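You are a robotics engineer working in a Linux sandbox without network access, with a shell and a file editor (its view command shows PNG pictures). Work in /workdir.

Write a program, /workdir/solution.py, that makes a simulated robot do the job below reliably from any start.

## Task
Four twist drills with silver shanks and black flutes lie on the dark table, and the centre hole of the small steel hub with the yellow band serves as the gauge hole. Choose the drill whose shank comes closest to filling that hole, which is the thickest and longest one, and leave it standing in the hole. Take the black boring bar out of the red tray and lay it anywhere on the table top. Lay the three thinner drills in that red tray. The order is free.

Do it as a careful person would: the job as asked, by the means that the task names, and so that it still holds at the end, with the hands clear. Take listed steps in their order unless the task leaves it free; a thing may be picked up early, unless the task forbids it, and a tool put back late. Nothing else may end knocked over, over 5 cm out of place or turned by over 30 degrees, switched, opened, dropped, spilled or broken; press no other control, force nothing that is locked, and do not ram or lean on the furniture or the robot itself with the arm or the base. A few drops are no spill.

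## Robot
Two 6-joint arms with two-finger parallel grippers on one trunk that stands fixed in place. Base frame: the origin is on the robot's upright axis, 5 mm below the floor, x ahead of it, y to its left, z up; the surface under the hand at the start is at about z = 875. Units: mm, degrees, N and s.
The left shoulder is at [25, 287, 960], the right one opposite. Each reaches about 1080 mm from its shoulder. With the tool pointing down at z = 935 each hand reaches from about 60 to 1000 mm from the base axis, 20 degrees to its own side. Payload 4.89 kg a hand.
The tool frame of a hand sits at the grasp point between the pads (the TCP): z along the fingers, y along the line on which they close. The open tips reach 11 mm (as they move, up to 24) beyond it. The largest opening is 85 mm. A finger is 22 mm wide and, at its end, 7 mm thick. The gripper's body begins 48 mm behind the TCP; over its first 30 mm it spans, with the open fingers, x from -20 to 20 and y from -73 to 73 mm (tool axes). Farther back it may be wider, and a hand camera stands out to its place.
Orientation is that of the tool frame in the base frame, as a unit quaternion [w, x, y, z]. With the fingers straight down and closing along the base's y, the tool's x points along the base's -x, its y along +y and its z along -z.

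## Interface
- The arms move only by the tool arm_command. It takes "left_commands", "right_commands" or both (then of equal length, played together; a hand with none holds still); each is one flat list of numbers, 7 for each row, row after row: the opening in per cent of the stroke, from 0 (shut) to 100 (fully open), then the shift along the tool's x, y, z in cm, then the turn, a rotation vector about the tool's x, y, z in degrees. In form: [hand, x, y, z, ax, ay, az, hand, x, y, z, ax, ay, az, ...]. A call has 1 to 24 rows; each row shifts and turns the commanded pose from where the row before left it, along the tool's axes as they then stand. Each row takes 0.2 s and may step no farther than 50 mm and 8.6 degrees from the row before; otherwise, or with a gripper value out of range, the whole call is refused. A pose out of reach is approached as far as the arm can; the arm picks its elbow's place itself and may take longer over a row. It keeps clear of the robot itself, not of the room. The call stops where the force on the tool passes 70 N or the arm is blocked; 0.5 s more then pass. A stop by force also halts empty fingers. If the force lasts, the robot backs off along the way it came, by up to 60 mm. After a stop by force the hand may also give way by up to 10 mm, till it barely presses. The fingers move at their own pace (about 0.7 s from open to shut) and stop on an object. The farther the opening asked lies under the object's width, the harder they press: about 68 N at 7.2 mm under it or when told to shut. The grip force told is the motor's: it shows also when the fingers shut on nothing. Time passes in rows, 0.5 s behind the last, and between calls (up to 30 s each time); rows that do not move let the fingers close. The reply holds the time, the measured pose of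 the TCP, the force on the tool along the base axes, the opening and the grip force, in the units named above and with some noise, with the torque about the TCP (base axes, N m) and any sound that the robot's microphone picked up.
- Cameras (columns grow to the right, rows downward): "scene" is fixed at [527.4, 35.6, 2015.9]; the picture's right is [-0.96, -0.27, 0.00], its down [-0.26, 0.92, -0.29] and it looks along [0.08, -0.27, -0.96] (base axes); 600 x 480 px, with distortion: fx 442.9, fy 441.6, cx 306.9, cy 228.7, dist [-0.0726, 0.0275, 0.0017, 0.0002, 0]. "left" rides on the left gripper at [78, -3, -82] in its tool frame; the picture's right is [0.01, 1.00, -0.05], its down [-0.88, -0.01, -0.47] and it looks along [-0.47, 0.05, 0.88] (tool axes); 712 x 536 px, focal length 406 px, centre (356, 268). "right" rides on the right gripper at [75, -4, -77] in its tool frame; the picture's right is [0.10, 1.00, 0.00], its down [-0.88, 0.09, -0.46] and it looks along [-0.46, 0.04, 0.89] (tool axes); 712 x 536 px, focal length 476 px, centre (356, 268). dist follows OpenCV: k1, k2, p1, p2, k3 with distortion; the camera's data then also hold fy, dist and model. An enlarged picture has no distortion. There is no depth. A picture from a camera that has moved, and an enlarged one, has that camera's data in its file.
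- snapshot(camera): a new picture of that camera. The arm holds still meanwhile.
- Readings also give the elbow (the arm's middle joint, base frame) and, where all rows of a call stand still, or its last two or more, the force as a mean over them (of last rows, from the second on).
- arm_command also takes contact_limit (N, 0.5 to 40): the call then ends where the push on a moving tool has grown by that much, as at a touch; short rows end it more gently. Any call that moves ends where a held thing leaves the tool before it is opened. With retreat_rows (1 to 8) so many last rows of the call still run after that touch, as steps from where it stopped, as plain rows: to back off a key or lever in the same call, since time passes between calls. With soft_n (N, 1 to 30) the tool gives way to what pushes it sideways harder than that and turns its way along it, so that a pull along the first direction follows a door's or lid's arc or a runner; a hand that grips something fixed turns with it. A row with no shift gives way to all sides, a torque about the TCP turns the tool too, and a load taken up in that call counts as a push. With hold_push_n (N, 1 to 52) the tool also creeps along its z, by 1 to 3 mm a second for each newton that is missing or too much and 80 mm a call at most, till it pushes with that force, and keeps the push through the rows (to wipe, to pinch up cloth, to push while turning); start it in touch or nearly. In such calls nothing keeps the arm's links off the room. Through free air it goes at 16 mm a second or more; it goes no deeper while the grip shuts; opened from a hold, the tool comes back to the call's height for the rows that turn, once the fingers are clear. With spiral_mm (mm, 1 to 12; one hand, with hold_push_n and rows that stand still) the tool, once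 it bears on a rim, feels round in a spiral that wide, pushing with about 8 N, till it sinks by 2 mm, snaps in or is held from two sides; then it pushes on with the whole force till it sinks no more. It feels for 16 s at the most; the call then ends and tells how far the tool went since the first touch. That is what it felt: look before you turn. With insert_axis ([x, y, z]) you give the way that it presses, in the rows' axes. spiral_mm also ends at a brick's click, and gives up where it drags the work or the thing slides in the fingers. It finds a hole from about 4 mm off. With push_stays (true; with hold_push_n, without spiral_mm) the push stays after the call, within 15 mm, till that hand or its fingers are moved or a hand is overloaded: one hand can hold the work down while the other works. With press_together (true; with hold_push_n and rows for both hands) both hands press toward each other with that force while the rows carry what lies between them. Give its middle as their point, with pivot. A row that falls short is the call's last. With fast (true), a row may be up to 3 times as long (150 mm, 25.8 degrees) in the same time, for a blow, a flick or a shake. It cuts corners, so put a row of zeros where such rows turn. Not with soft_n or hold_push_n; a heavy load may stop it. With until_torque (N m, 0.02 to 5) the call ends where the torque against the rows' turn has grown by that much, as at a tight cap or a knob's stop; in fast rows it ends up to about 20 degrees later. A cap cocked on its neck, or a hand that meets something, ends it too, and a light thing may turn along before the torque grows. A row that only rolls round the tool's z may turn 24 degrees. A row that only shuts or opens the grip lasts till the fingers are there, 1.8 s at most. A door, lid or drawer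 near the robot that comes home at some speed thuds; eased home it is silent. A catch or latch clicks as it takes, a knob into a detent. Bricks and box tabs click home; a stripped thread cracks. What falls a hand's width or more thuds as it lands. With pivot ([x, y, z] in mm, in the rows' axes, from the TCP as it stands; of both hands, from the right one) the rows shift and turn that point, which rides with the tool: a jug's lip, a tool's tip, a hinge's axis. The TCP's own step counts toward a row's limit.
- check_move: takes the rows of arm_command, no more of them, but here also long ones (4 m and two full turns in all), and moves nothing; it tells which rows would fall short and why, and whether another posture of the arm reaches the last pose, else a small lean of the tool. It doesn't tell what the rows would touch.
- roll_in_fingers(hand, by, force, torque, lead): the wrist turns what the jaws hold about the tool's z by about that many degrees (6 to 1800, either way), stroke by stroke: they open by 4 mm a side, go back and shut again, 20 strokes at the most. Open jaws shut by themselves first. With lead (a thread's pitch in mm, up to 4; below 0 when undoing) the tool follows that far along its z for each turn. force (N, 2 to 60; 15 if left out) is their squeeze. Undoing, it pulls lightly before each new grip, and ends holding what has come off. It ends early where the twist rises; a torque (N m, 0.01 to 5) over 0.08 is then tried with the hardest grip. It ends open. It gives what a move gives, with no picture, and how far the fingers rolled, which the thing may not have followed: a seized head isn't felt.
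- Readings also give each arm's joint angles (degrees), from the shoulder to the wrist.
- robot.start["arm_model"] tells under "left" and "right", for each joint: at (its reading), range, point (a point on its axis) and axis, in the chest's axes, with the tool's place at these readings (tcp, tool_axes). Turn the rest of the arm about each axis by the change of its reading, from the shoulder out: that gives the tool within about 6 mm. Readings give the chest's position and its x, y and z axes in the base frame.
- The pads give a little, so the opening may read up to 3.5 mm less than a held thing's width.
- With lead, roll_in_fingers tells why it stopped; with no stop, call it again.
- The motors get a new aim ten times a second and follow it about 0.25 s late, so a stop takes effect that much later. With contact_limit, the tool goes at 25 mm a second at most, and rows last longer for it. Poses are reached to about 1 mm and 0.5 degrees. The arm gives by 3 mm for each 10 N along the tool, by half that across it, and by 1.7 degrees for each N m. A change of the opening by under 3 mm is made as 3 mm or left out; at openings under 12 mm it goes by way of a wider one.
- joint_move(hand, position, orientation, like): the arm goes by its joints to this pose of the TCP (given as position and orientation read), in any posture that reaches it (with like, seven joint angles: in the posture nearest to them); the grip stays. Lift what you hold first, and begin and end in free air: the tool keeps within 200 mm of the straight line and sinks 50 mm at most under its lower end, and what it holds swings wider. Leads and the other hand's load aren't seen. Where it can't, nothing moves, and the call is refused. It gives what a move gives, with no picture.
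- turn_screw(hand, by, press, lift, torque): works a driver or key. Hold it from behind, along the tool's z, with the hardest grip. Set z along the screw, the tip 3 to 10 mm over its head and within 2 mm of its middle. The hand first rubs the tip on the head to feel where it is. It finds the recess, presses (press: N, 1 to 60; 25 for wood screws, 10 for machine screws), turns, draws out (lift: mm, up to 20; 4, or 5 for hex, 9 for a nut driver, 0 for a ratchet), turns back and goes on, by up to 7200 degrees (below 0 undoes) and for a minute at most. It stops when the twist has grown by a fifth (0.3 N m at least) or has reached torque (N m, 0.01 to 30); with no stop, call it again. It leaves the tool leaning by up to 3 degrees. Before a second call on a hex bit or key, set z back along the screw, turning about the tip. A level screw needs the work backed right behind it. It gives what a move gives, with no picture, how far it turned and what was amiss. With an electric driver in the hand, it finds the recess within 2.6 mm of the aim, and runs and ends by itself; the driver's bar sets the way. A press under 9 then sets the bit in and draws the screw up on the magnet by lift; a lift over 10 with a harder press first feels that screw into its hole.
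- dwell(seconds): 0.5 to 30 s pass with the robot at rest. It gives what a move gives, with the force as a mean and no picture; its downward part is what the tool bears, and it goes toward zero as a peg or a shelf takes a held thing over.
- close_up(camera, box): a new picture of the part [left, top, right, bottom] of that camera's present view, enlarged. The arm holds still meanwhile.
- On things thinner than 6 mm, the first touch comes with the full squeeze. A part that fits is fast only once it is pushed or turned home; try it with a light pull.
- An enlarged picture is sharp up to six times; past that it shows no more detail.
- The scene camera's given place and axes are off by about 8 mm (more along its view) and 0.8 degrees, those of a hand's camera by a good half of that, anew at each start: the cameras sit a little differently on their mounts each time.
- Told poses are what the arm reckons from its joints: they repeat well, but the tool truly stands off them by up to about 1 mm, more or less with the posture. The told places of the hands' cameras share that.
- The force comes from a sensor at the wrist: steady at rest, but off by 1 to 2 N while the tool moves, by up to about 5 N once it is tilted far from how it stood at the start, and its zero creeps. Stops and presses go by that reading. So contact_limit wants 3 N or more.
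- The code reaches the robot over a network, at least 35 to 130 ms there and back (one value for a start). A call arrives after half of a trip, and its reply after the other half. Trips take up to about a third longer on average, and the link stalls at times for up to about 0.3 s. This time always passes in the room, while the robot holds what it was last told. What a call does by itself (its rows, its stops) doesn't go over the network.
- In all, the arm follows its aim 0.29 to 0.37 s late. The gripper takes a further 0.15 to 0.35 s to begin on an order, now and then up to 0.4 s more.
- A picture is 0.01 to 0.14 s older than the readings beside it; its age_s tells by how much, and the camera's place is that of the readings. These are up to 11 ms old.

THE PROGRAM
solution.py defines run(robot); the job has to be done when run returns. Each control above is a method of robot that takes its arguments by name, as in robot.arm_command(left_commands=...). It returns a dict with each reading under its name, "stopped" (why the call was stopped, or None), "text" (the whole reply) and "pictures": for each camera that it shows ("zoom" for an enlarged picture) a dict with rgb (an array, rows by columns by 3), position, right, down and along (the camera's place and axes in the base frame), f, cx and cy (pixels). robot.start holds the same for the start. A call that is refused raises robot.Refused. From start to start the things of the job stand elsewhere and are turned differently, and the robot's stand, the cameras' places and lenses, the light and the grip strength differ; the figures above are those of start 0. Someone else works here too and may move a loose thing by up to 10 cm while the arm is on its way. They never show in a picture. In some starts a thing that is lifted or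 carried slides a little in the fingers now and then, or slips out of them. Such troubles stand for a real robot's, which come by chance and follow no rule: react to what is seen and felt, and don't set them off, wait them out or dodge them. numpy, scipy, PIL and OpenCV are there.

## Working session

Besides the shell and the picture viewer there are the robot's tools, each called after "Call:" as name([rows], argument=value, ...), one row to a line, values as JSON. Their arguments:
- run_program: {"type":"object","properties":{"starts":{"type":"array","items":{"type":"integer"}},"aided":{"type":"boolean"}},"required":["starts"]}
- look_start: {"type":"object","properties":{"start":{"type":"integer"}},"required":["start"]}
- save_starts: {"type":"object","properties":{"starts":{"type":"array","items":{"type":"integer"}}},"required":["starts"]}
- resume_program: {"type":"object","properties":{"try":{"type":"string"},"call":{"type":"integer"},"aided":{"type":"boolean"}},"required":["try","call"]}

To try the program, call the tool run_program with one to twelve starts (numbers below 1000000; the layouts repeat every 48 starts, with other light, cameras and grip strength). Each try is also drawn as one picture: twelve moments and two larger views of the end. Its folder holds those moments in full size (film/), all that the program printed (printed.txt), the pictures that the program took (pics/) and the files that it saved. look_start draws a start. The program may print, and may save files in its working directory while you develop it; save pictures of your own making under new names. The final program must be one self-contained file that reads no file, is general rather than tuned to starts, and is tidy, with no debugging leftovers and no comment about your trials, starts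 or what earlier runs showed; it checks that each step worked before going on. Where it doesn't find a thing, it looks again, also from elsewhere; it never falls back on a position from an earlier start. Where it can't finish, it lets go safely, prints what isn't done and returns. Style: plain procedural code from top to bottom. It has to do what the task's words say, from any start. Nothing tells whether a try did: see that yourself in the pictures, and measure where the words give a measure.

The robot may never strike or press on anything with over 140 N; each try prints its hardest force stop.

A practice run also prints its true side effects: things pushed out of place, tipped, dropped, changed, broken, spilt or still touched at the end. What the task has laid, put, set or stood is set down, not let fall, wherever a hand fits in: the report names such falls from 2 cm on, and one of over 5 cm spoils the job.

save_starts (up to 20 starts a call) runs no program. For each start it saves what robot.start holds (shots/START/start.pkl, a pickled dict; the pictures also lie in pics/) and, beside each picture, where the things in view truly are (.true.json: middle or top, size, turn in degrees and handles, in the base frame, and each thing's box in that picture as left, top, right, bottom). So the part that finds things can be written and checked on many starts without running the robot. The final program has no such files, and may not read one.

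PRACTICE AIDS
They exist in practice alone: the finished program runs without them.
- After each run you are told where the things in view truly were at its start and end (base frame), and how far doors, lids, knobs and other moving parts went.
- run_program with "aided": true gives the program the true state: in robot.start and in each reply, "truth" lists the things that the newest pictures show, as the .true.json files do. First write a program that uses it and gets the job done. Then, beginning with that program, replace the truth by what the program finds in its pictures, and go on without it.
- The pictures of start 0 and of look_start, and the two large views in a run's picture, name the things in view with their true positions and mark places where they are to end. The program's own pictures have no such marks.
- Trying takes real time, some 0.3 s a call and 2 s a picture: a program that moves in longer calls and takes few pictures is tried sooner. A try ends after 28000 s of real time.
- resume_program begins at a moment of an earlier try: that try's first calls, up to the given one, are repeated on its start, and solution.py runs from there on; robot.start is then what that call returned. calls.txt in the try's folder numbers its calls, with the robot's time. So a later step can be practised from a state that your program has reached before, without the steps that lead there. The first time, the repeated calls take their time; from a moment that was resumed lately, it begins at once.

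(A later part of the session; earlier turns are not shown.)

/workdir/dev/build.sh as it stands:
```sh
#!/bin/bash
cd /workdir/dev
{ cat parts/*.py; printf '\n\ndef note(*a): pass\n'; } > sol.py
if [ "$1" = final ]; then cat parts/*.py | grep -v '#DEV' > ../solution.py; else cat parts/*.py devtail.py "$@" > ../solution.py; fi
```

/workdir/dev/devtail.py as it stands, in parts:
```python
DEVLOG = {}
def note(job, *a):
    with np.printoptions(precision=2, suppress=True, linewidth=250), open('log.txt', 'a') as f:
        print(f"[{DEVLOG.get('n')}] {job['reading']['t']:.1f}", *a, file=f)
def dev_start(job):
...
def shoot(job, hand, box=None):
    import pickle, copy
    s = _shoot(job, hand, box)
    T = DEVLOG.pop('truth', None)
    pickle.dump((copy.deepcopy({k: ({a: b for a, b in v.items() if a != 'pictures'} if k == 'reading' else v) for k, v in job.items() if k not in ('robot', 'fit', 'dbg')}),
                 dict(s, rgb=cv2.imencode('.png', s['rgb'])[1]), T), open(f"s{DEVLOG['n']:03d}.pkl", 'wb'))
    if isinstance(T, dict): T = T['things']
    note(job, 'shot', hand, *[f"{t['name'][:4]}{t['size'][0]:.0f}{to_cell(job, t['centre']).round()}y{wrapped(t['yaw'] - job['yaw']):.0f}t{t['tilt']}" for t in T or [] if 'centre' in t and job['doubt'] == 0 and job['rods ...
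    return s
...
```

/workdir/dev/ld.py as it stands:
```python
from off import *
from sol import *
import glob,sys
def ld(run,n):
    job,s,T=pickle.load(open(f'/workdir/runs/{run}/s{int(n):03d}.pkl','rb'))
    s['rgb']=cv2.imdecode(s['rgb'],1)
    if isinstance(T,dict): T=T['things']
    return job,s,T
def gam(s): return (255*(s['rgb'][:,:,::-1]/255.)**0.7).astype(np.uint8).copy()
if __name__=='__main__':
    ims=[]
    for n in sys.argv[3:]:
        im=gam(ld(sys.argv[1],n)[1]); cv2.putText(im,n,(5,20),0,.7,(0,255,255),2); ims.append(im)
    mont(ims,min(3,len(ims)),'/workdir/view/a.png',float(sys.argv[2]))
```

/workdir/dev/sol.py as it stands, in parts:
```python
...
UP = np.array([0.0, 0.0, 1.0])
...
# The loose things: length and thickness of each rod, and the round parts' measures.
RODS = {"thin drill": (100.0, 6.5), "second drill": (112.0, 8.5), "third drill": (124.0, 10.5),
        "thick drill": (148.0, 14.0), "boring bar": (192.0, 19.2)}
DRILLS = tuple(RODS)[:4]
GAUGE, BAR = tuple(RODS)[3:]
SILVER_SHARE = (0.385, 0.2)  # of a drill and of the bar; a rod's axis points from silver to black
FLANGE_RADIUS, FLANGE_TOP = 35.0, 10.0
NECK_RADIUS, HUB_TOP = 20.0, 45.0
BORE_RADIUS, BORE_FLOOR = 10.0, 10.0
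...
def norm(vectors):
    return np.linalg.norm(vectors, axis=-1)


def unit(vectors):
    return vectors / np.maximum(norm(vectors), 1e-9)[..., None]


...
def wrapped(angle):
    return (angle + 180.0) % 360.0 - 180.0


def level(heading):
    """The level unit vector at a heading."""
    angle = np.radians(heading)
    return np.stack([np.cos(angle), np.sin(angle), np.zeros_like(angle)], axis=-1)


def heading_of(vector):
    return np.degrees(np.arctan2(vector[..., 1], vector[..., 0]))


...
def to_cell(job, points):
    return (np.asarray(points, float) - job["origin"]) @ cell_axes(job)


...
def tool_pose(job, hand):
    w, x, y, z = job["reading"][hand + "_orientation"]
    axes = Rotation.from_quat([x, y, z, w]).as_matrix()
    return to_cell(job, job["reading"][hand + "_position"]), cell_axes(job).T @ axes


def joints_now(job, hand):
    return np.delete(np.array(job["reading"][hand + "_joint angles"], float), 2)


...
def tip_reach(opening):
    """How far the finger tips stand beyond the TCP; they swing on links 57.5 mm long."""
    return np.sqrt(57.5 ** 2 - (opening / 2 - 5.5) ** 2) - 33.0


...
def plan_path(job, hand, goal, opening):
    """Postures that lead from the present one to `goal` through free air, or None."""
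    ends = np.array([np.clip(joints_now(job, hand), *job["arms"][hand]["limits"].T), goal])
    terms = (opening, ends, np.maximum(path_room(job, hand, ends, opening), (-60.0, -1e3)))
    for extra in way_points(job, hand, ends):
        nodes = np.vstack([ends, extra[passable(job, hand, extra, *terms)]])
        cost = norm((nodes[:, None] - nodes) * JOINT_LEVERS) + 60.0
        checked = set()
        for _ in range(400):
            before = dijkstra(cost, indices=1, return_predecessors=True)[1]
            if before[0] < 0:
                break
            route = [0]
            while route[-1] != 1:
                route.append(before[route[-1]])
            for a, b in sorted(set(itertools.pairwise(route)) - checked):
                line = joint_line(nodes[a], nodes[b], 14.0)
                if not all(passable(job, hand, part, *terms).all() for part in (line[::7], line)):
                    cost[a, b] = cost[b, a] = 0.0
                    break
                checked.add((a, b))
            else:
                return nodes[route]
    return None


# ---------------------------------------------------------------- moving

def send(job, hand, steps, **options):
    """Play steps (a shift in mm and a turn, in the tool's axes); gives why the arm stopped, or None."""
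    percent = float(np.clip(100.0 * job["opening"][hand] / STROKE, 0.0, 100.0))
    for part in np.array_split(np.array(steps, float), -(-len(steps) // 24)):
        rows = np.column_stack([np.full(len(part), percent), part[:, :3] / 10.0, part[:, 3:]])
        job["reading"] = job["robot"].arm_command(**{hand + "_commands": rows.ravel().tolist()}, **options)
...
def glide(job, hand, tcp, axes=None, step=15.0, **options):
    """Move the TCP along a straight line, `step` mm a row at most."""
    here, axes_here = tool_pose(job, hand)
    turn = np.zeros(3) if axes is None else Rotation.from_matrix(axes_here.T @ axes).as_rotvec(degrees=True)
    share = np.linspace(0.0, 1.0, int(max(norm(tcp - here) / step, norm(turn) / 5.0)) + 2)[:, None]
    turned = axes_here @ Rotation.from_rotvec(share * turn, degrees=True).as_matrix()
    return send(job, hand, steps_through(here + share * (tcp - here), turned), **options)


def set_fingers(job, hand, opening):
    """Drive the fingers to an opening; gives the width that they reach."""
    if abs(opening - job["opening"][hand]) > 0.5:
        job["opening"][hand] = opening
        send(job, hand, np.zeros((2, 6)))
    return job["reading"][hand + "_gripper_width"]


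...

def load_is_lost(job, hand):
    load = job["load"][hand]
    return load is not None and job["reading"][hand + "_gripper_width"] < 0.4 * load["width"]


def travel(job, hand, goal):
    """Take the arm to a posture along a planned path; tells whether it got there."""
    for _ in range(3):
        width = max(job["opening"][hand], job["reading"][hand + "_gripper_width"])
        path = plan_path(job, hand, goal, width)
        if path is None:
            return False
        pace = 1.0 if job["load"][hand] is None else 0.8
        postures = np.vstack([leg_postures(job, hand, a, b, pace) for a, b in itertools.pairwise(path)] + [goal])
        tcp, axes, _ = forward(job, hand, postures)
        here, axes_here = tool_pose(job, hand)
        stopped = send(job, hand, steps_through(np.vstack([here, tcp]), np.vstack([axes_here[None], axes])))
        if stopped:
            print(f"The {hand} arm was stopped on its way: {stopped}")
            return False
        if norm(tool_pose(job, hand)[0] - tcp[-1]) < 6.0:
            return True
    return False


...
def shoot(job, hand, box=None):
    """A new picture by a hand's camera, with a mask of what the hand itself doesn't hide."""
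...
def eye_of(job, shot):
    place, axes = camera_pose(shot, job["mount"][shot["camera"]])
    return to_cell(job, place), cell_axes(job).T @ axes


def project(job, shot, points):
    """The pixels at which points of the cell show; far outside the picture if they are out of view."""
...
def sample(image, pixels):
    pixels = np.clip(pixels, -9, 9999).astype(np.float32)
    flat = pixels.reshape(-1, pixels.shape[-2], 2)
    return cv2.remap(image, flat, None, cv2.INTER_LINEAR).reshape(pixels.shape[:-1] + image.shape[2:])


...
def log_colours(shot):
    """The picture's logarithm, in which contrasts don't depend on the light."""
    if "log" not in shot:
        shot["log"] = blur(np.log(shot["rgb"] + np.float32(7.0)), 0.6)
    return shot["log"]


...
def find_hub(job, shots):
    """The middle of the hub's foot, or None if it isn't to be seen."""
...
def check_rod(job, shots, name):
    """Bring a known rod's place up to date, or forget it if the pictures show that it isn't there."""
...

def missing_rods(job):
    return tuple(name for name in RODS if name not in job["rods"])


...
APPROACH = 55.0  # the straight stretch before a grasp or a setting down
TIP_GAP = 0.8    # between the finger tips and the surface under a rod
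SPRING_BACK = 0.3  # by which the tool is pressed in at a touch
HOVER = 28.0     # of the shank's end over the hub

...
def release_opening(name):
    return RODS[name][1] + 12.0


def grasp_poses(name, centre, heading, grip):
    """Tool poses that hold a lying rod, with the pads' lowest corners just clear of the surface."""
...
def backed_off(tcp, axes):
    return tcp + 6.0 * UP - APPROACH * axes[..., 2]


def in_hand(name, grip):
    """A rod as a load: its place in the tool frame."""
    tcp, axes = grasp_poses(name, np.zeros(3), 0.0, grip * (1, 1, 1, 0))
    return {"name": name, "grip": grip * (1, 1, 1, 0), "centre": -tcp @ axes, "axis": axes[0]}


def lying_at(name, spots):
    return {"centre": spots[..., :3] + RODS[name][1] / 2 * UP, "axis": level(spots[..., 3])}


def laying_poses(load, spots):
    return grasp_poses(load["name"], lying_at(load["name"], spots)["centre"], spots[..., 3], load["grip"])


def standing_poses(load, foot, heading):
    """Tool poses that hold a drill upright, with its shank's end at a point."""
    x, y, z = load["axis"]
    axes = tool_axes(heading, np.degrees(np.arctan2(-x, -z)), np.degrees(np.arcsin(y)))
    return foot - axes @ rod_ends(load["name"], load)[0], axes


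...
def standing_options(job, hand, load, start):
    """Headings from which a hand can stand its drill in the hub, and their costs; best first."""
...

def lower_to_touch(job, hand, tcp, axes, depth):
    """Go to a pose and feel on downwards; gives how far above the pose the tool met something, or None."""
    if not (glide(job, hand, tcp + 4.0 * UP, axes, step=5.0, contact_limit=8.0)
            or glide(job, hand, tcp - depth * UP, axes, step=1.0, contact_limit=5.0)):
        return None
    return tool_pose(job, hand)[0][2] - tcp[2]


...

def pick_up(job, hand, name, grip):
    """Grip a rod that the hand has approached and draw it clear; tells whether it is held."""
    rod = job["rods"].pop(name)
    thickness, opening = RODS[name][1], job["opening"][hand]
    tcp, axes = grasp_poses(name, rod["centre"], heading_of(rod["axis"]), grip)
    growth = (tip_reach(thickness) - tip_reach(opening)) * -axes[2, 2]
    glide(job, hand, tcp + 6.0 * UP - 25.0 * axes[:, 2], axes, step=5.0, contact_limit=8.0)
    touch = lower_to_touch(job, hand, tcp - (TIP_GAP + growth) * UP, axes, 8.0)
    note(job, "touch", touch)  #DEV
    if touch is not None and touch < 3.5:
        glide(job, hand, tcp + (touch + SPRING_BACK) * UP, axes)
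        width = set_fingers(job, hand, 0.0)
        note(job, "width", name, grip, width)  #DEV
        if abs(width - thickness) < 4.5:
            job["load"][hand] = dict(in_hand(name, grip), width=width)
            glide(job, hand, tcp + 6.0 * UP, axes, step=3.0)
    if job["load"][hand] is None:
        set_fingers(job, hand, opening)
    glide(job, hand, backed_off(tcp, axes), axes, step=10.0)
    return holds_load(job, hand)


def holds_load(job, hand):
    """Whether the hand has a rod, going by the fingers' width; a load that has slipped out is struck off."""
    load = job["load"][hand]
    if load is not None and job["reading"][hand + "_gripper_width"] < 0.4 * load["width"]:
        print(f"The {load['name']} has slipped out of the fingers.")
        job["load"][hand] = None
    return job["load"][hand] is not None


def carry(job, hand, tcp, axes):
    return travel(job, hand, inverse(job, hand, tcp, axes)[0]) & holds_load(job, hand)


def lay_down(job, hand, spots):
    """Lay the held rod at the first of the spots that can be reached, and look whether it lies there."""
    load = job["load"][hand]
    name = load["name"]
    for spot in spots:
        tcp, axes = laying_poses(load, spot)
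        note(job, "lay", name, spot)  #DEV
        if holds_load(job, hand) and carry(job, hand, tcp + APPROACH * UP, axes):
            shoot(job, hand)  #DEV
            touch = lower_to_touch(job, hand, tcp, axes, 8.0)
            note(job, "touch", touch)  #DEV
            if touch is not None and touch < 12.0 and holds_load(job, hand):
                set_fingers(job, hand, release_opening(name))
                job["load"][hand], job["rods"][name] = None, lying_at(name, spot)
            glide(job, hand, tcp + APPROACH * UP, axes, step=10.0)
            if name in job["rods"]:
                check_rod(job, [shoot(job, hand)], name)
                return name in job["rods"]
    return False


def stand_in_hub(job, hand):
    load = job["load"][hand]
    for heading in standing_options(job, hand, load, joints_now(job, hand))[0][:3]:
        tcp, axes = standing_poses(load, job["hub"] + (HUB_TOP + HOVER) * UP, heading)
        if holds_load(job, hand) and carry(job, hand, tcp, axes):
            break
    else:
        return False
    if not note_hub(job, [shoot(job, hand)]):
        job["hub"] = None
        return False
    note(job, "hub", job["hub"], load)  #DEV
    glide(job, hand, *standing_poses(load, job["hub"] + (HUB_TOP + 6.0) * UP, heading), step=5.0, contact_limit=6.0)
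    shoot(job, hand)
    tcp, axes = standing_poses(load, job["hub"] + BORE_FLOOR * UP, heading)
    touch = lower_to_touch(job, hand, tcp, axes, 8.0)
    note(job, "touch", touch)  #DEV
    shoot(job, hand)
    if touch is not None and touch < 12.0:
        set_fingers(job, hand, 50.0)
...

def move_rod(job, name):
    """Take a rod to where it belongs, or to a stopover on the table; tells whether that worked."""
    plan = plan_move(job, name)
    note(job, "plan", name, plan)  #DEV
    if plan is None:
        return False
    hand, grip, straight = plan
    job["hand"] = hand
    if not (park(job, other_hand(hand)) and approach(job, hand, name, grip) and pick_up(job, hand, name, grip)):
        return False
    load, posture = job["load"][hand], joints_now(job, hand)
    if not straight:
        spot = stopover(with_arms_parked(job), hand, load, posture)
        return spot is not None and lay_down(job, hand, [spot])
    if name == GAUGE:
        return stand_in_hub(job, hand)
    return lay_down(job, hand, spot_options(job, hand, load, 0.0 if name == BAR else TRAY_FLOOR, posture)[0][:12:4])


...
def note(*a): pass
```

View /workdir/view/a.png

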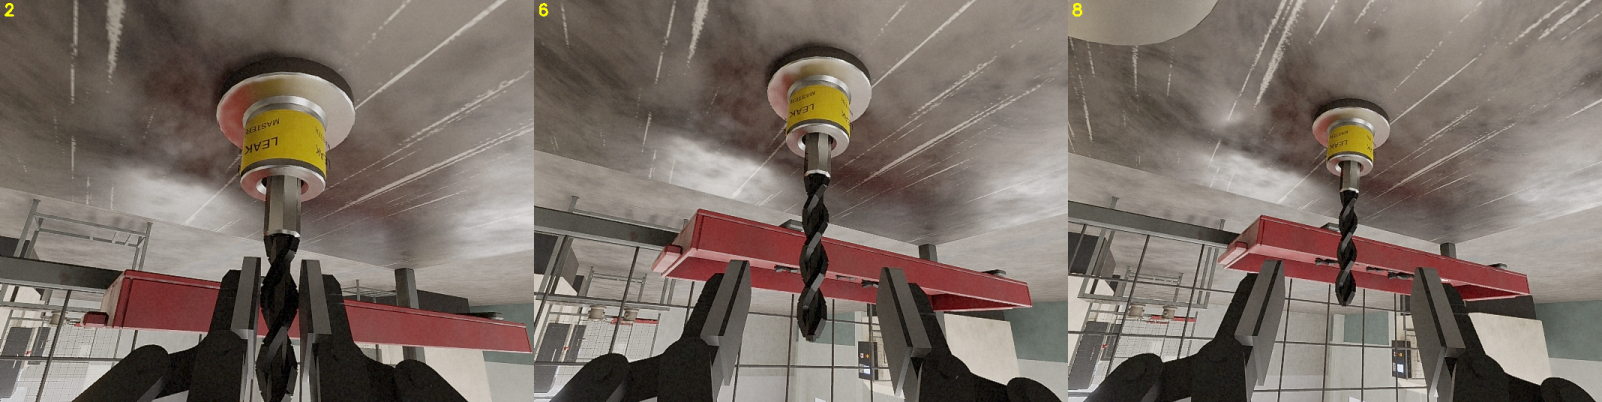

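```bash
cd /workdir/dev; grep -n "RODS\[" parts/*.py | cut -c1-170
```

```text
parts/20_geometry.py:158:    return rod["centre"] + np.outer((-0.5, 0.5), RODS[name][0] * rod["axis"])
parts/20_geometry.py:162:    radius = RODS[name][1] / 2
parts/20_geometry.py:200:    gaps += [segment_distance(points, *rod_ends(name, rod)) - RODS[name][1] / 2
parts/50_find.py:112:    length, thickness = RODS[name]
parts/50_find.py:144:        maps = maps * (segment_distance(grid, *rod_ends(name, rod)) > RODS[name][1] / 2 + 7.0)
parts/50_find.py:150:    length, thickness = RODS[name]
parts/60_grasp.py:13:    return RODS[name][1] / np.cos(angle) + 2 * PAD_HALF * np.tan(angle) + 18.0
parts/60_grasp.py:17:    return RODS[name][1] + 12.0
parts/60_grasp.py:24:    height = RODS[name][1] / 2 - TIP_GAP
parts/60_grasp.py:27:    z = tip_reach(RODS[name][1]) - (height - (PAD_HALF - x) * sine) / cosine
parts/60_grasp.py:43:    return {"centre": spots[..., :3] + RODS[name][1] / 2 * UP, "axis": level(spots[..., 3])}
parts/60_grasp.py:81:    length = RODS[name][0]
parts/60_grasp.py:115:    points = lying["centre"] + np.linspace(-0.5, 0.5, 9)[:, None, None] * RODS[name][0] * lying["axis"]
parts/70_handle.py:41:    thickness, opening = RODS[name][1], job["opening"][hand]
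parts/70_handle.py:115:        job["rods"][GAUGE] = {"centre": job["hub"] + (BORE_FLOOR + RODS[GAUGE][0] / 2) * UP, "axis": UP}
```

```bash
cd /workdir/dev; python3 - <<'EOF'
import re
p='parts/10_head.py'; s=open(p).read()
s=s.replace('(100.0, 6.5)','(100.0, 7.0)').replace('(112.0, 8.5)','(112.0, 8.7)').replace('(124.0, 10.5)','(124.0, 10.8)').replace('(148.0, 14.0)','(148.0, 14.7)')
s=s.replace("SILVER_SHARE =","FLUTE_SPREAD = 1.16  # a drill's greatest width, over its thickness\nSILVER_SHARE =")
open(p,'w').write(s)
p='parts/60_grasp.py'; s=open(p).read()
s=s.replace("np.tan(angle) + 18.0","np.tan(angle) + 19.0").replace("RODS[name][1] + 12.0","RODS[name][1] + 13.0").replace("HOVER = 28.0 ","HOVER = 36.0 ")
open(p,'w').write(s)
p='parts/55_look.py'; s=open(p).read()
s=s.replace('''def missing_rods''','''def stands_in_hub(job, shot):
    """Whether a picture shows a drill over the bore whose flutes begin where they would with the shank home."""
    towards = unit((eye_of(job, shot)[0] - job["hub"]) * (1, 1, 0))
    heights = np.arange(HUB_TOP + 2.0, 100.0)
    front = job["hub"] + 6.0 * towards + np.outer(np.arange(-5, 6), np.cross(UP, towards))
    profile = sample(log_colours(shot), project(job, shot, front + heights[:, None, None] * UP)).mean(axis=(1, 2))
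    drops = [profile[k - 4:k].mean() + profile[:k].mean() - 2 * profile[k + 1:k + 16].mean() for k in range(5, 40)]
    joint = heights[5 + np.argmax(drops)] - BORE_FLOOR
    note(job, "standing", max(drops), joint)  #DEV
    return max(drops) > 0.7 and abs(joint - SILVER_SHARE[0] * RODS[GAUGE][0]) < 6.0


def missing_rods''')
open(p,'w').write(s)
p='parts/70_handle.py'; s=open(p).read()
a=s.index("def pick_up"); b=s.index("def holds_load")
s=s[:a]+'''def shut_on(job, hand, name, rod, grip):
    """Shut the fingers; tells whether their width is that of the rod meant. A mistaken drill is renamed."""
    width = set_fingers(job, hand, 0.0)
    note(job, "width", name, grip, width)  #DEV
    felt = min(DRILLS, key=lambda drill: abs(FLUTE_SPREAD * RODS[drill][1] - 0.8 - width))
    if name == BAR or not 5.0 < width < 18.0:
        return name == BAR and 13.0 < width < 23.0
    mistaken = (felt == GAUGE) != (name == GAUGE)
    if mistaken and grip[3] == 0.0:
        job["rods"][felt] = rod
    return not mistaken


def pick_up(job, hand, name, grip):
    """Feel for the surface beside a rod that the hand has approached, grip the rod and draw it clear."""
    rod, opening = job["rods"].pop(name), job["opening"][hand]
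    tcp, axes = grasp_poses(name, rod["centre"], heading_of(rod["axis"]), grip)
    growth = (tip_reach(RODS[name][1]) - tip_reach(opening)) * -axes[2, 2]
    touch = None
    if not glide(job, hand, tcp + 6.0 * UP - 25.0 * axes[:, 2], axes, step=5.0, contact_limit=8.0):
        touch = lower_to_touch(job, hand, tcp - (TIP_GAP + growth) * UP, axes)
    if touch is not None and touch < 3.5:
        tcp = tcp + touch * UP
        glide(job, hand, tcp, axes)
        if shut_on(job, hand, name, rod, grip):
            load = job["load"][hand] = in_hand(name, grip)
            true_tcp, true_axes = tool_pose(job, hand)
            load["centre"] = (tcp + axes @ load["centre"] - true_tcp) @ true_axes * (1, 0, 1)
            load["axis"] = unit(axes @ load["axis"] @ true_axes * (1, 0, 1))
            glide(job, hand, tcp + 6.0 * UP, axes, step=3.0)
        else:
            set_fingers(job, hand, opening)
    withdraw(job, hand, backed_off(tcp, axes), axes)
    return holds_load(job, hand)


'''+s[b:]
s=s.replace('''def lower_to_touch(job, hand, tcp, axes, depth):''','''def lower_to_touch(job, hand, tcp, axes):''').replace("tcp - depth * UP","tcp - 8.0 * UP")
s=s.replace('''        return None
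    return tool_pose(job, hand)[0][2] - tcp[2]
''','''        return None
    note(job, "touch", tool_pose(job, hand)[0][2] - tcp[2])  #DEV
    return tool_pose(job, hand)[0][2] - tcp[2]


def withdraw(job, hand, tcp, axes):
    """Go straight back to a pose in free air, also if a rod slips out on the way."""
    if glide(job, hand, tcp, axes, step=10.0) and not holds_load(job, hand):
        glide(job, hand, tcp, axes, step=10.0)
''')
s=s.replace('''job["reading"][hand + "_gripper_width"] < 0.4 * load["width"]''','''job["reading"][hand + "_gripper_width"] < 0.4 * RODS[load["name"]][1]''')
a=s.index("def lay_down"); b=s.index("def move_rod")
s=s[:a]+'''def lay_down(job, hand, spots):
    """Lay the held rod at the first of the spots that proves free, and look whether it lies there."""
    load = job["load"][hand]
    name, allowed = load["name"], 6.0
    for spot in spots:
        tcp, axes = laying_poses(load, spot)
        note(job, "lay", name, spot)  #DEV
        if not (holds_load(job, hand) and carry(job, hand, tcp + APPROACH * UP, axes)):
            continue
        shoot(job, hand)  #DEV
        touch = lower_to_touch(job, hand, tcp, axes)
        if touch is not None and touch > 3.0:  # a rod that hangs askew is pressed level
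            glide(job, hand, tcp, axes, step=1.5, contact_limit=12.0)
            touch = tool_pose(job, hand)[0][2] - tcp[2]
        if touch is not None and touch < allowed and holds_load(job, hand):
            set_fingers(job, hand, release_opening(name))
            job["load"][hand], job["rods"][name] = None, lying_at(name, spot)
        withdraw(job, hand, tcp + APPROACH * UP, axes)
        if name in job["rods"]:
            check_rod(job, [shoot(job, hand)], name)
            return name in job["rods"]
        allowed = 18.0  # an early touch at two spots means that the rod has slid in the fingers
    return False


def sink_into_bore(job, hand, load, heading):
    """Lower the shank on to the bore, feel round for it if it lands on the rim; tells whether it is home."""
    tcp, axes = standing_poses(load, job["hub"] + BORE_FLOOR * UP, heading)
    depth = HUB_TOP - BORE_FLOOR
    if not glide(job, hand, tcp + (depth + 12.0) * UP, axes, step=4.0, contact_limit=5.0):
        if not glide(job, hand, tcp + (depth - 6.0) * UP, axes, step=1.5, contact_limit=5.0):
            lower_to_touch(job, hand, tcp, axes)
    for spiral in (5.0, 10.0):
        if tool_pose(job, hand)[0][2] - tcp[2] > depth / 2 and holds_load(job, hand):
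            shoot(job, hand)  #DEV
            send(job, hand, np.zeros((2, 6)), hold_push_n=8.0, spiral_mm=spiral, insert_axis=(-axes[2]).tolist())
    sunk = tool_pose(job, hand)[0][2] - tcp[2] < depth / 2
    return sunk and holds_load(job, hand) and stands_in_hub(job, shoot(job, hand))


def stand_in_hub(job, hand):
    """Stand the held drill in the hub, let go and look whether it stands."""
    load, known = job["load"][hand], job["hub"]
    for heading in standing_options(job, hand, load, joints_now(job, hand))[0][:7:3]:
        hover, axes = standing_poses(load, known + (HUB_TOP + HOVER) * UP, heading)
        if holds_load(job, hand) and carry(job, hand, hover, axes):
            break
    else:
        return False
    glide(job, hand, hover - HOVER / 2 * UP, axes, step=5.0, contact_limit=5.0)
    job["hub"] = find_hub(job, [shoot(job, hand)])
    note(job, "hub", known, job["hub"], heading, load["grip"])  #DEV
    if job["hub"] is not None and norm(job["hub"] - known) < 8.0:
        job["hub"] = (job["hub"] + known) / 2
        if sink_into_bore(job, hand, load, heading):
            set_fingers(job, hand, 50.0)
            job["load"][hand] = None
            withdraw(job, hand, backed_off(*tool_pose(job, hand)) - 25.0 * level(heading), axes)
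            if stands_in_hub(job, shoot(job, hand)):
                job["rods"][GAUGE] = {"centre": job["hub"] + (BORE_FLOOR + RODS[GAUGE][0] / 2) * UP, "axis": UP}
            return GAUGE in job["rods"]
    withdraw(job, hand, np.append(tool_pose(job, hand)[0][:2], hover[2]), axes)
    return False


'''+s[b:]
open(p,'w').write(s)
p='parts/30_motion.py'; s=open(p).read()
a=s.index("def load_is_lost"); b=s.index("def travel")
s=s[:a]+s[b:]
open(p,'w').write(s)
p='devtail.py'; s=open(p).read()
a=s.index("    note(job, 'shot'"); b=s.index("    return s")
s=s[:a]+'''    out = []
    for t in T or []:
        if 'centre' in t and 'size' in t and job['doubt'] == 0 and job['rods'] and t['name'][:3] != 'job':
            key = f"{t['name'][:4]}{t['size'][0]:.0f}" + (str(int(to_cell(job, t['centre'])[0] > 500)) if t['name'][:4] == 'carr' else ''); val = (t['centre'], t['yaw'], t['tilt'])
            if DEVLOG.get(key) != val: out.append(f"{key}{to_cell(job, t['centre']).round()}y{wrapped(t['yaw'] - job['yaw']):.0f}t{t['tilt']}")
            DEVLOG[key] = val
            L = job['load'][hand]
            if L is not None and t['name'][:4] in ('bori', 'twis') and abs(t['size'][0] - RODS[L['name']][0]) < 9:
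                tcp, axes = tool_pose(job, hand); out.append(f"INHAND{(to_cell(job, t['centre']) - tcp - axes @ L['centre']).round(1)} h{t['foot_top_z'][1] - t['foot_top_z'][0]}")
    note(job, 'shot', hand, *out)
'''+s[b:]
s=s.replace('''        print(f"[{DEVLOG''','''        fm = lambda r: f"{r['centre'].round(1)}h{heading_of(r['axis']):.0f}s{r.get('score', 0):.2f}"
        a = [fm(x) if isinstance(x, dict) and 'centre' in x else {k[:4]: fm(v) for k, v in x.items()} if isinstance(x, dict) and set(x) & set(RODS) else round(x, 2) if isinstance(x, float) else x for x in a]
        print(f"[{DEVLOG''')
open(p,'w').write(s)
EOF
./build.sh; python3 - <<'EOF'
from ld import *
import sol
sol.note=lambda j,*a: print(*a,end=' ')
for r,n in (('010_start1',2),('010_start1',4),('010_start1',6),('010_start1',8),('009_start1',108),('009_start1',104),('009_start1',231)):
    job,s,T=ld(r,n); print(stands_in_hub(job,s), find_hub(job,[s]))
EOF
```

```text
standing 2.814062 59.0 True None
standing 2.7314496 59.0 True None
standing 3.0199246 59.0 True [ 142. -132.    0.]
standing 2.820043 59.0 True [ 142.5 -133.     0. ]
standing 0.53634644 45.0 False [ 143. -130.    0.]
standing 1.2749639 56.0 True [ 141. -131.    0.]
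standing 0.14932251 42.0 False None
```

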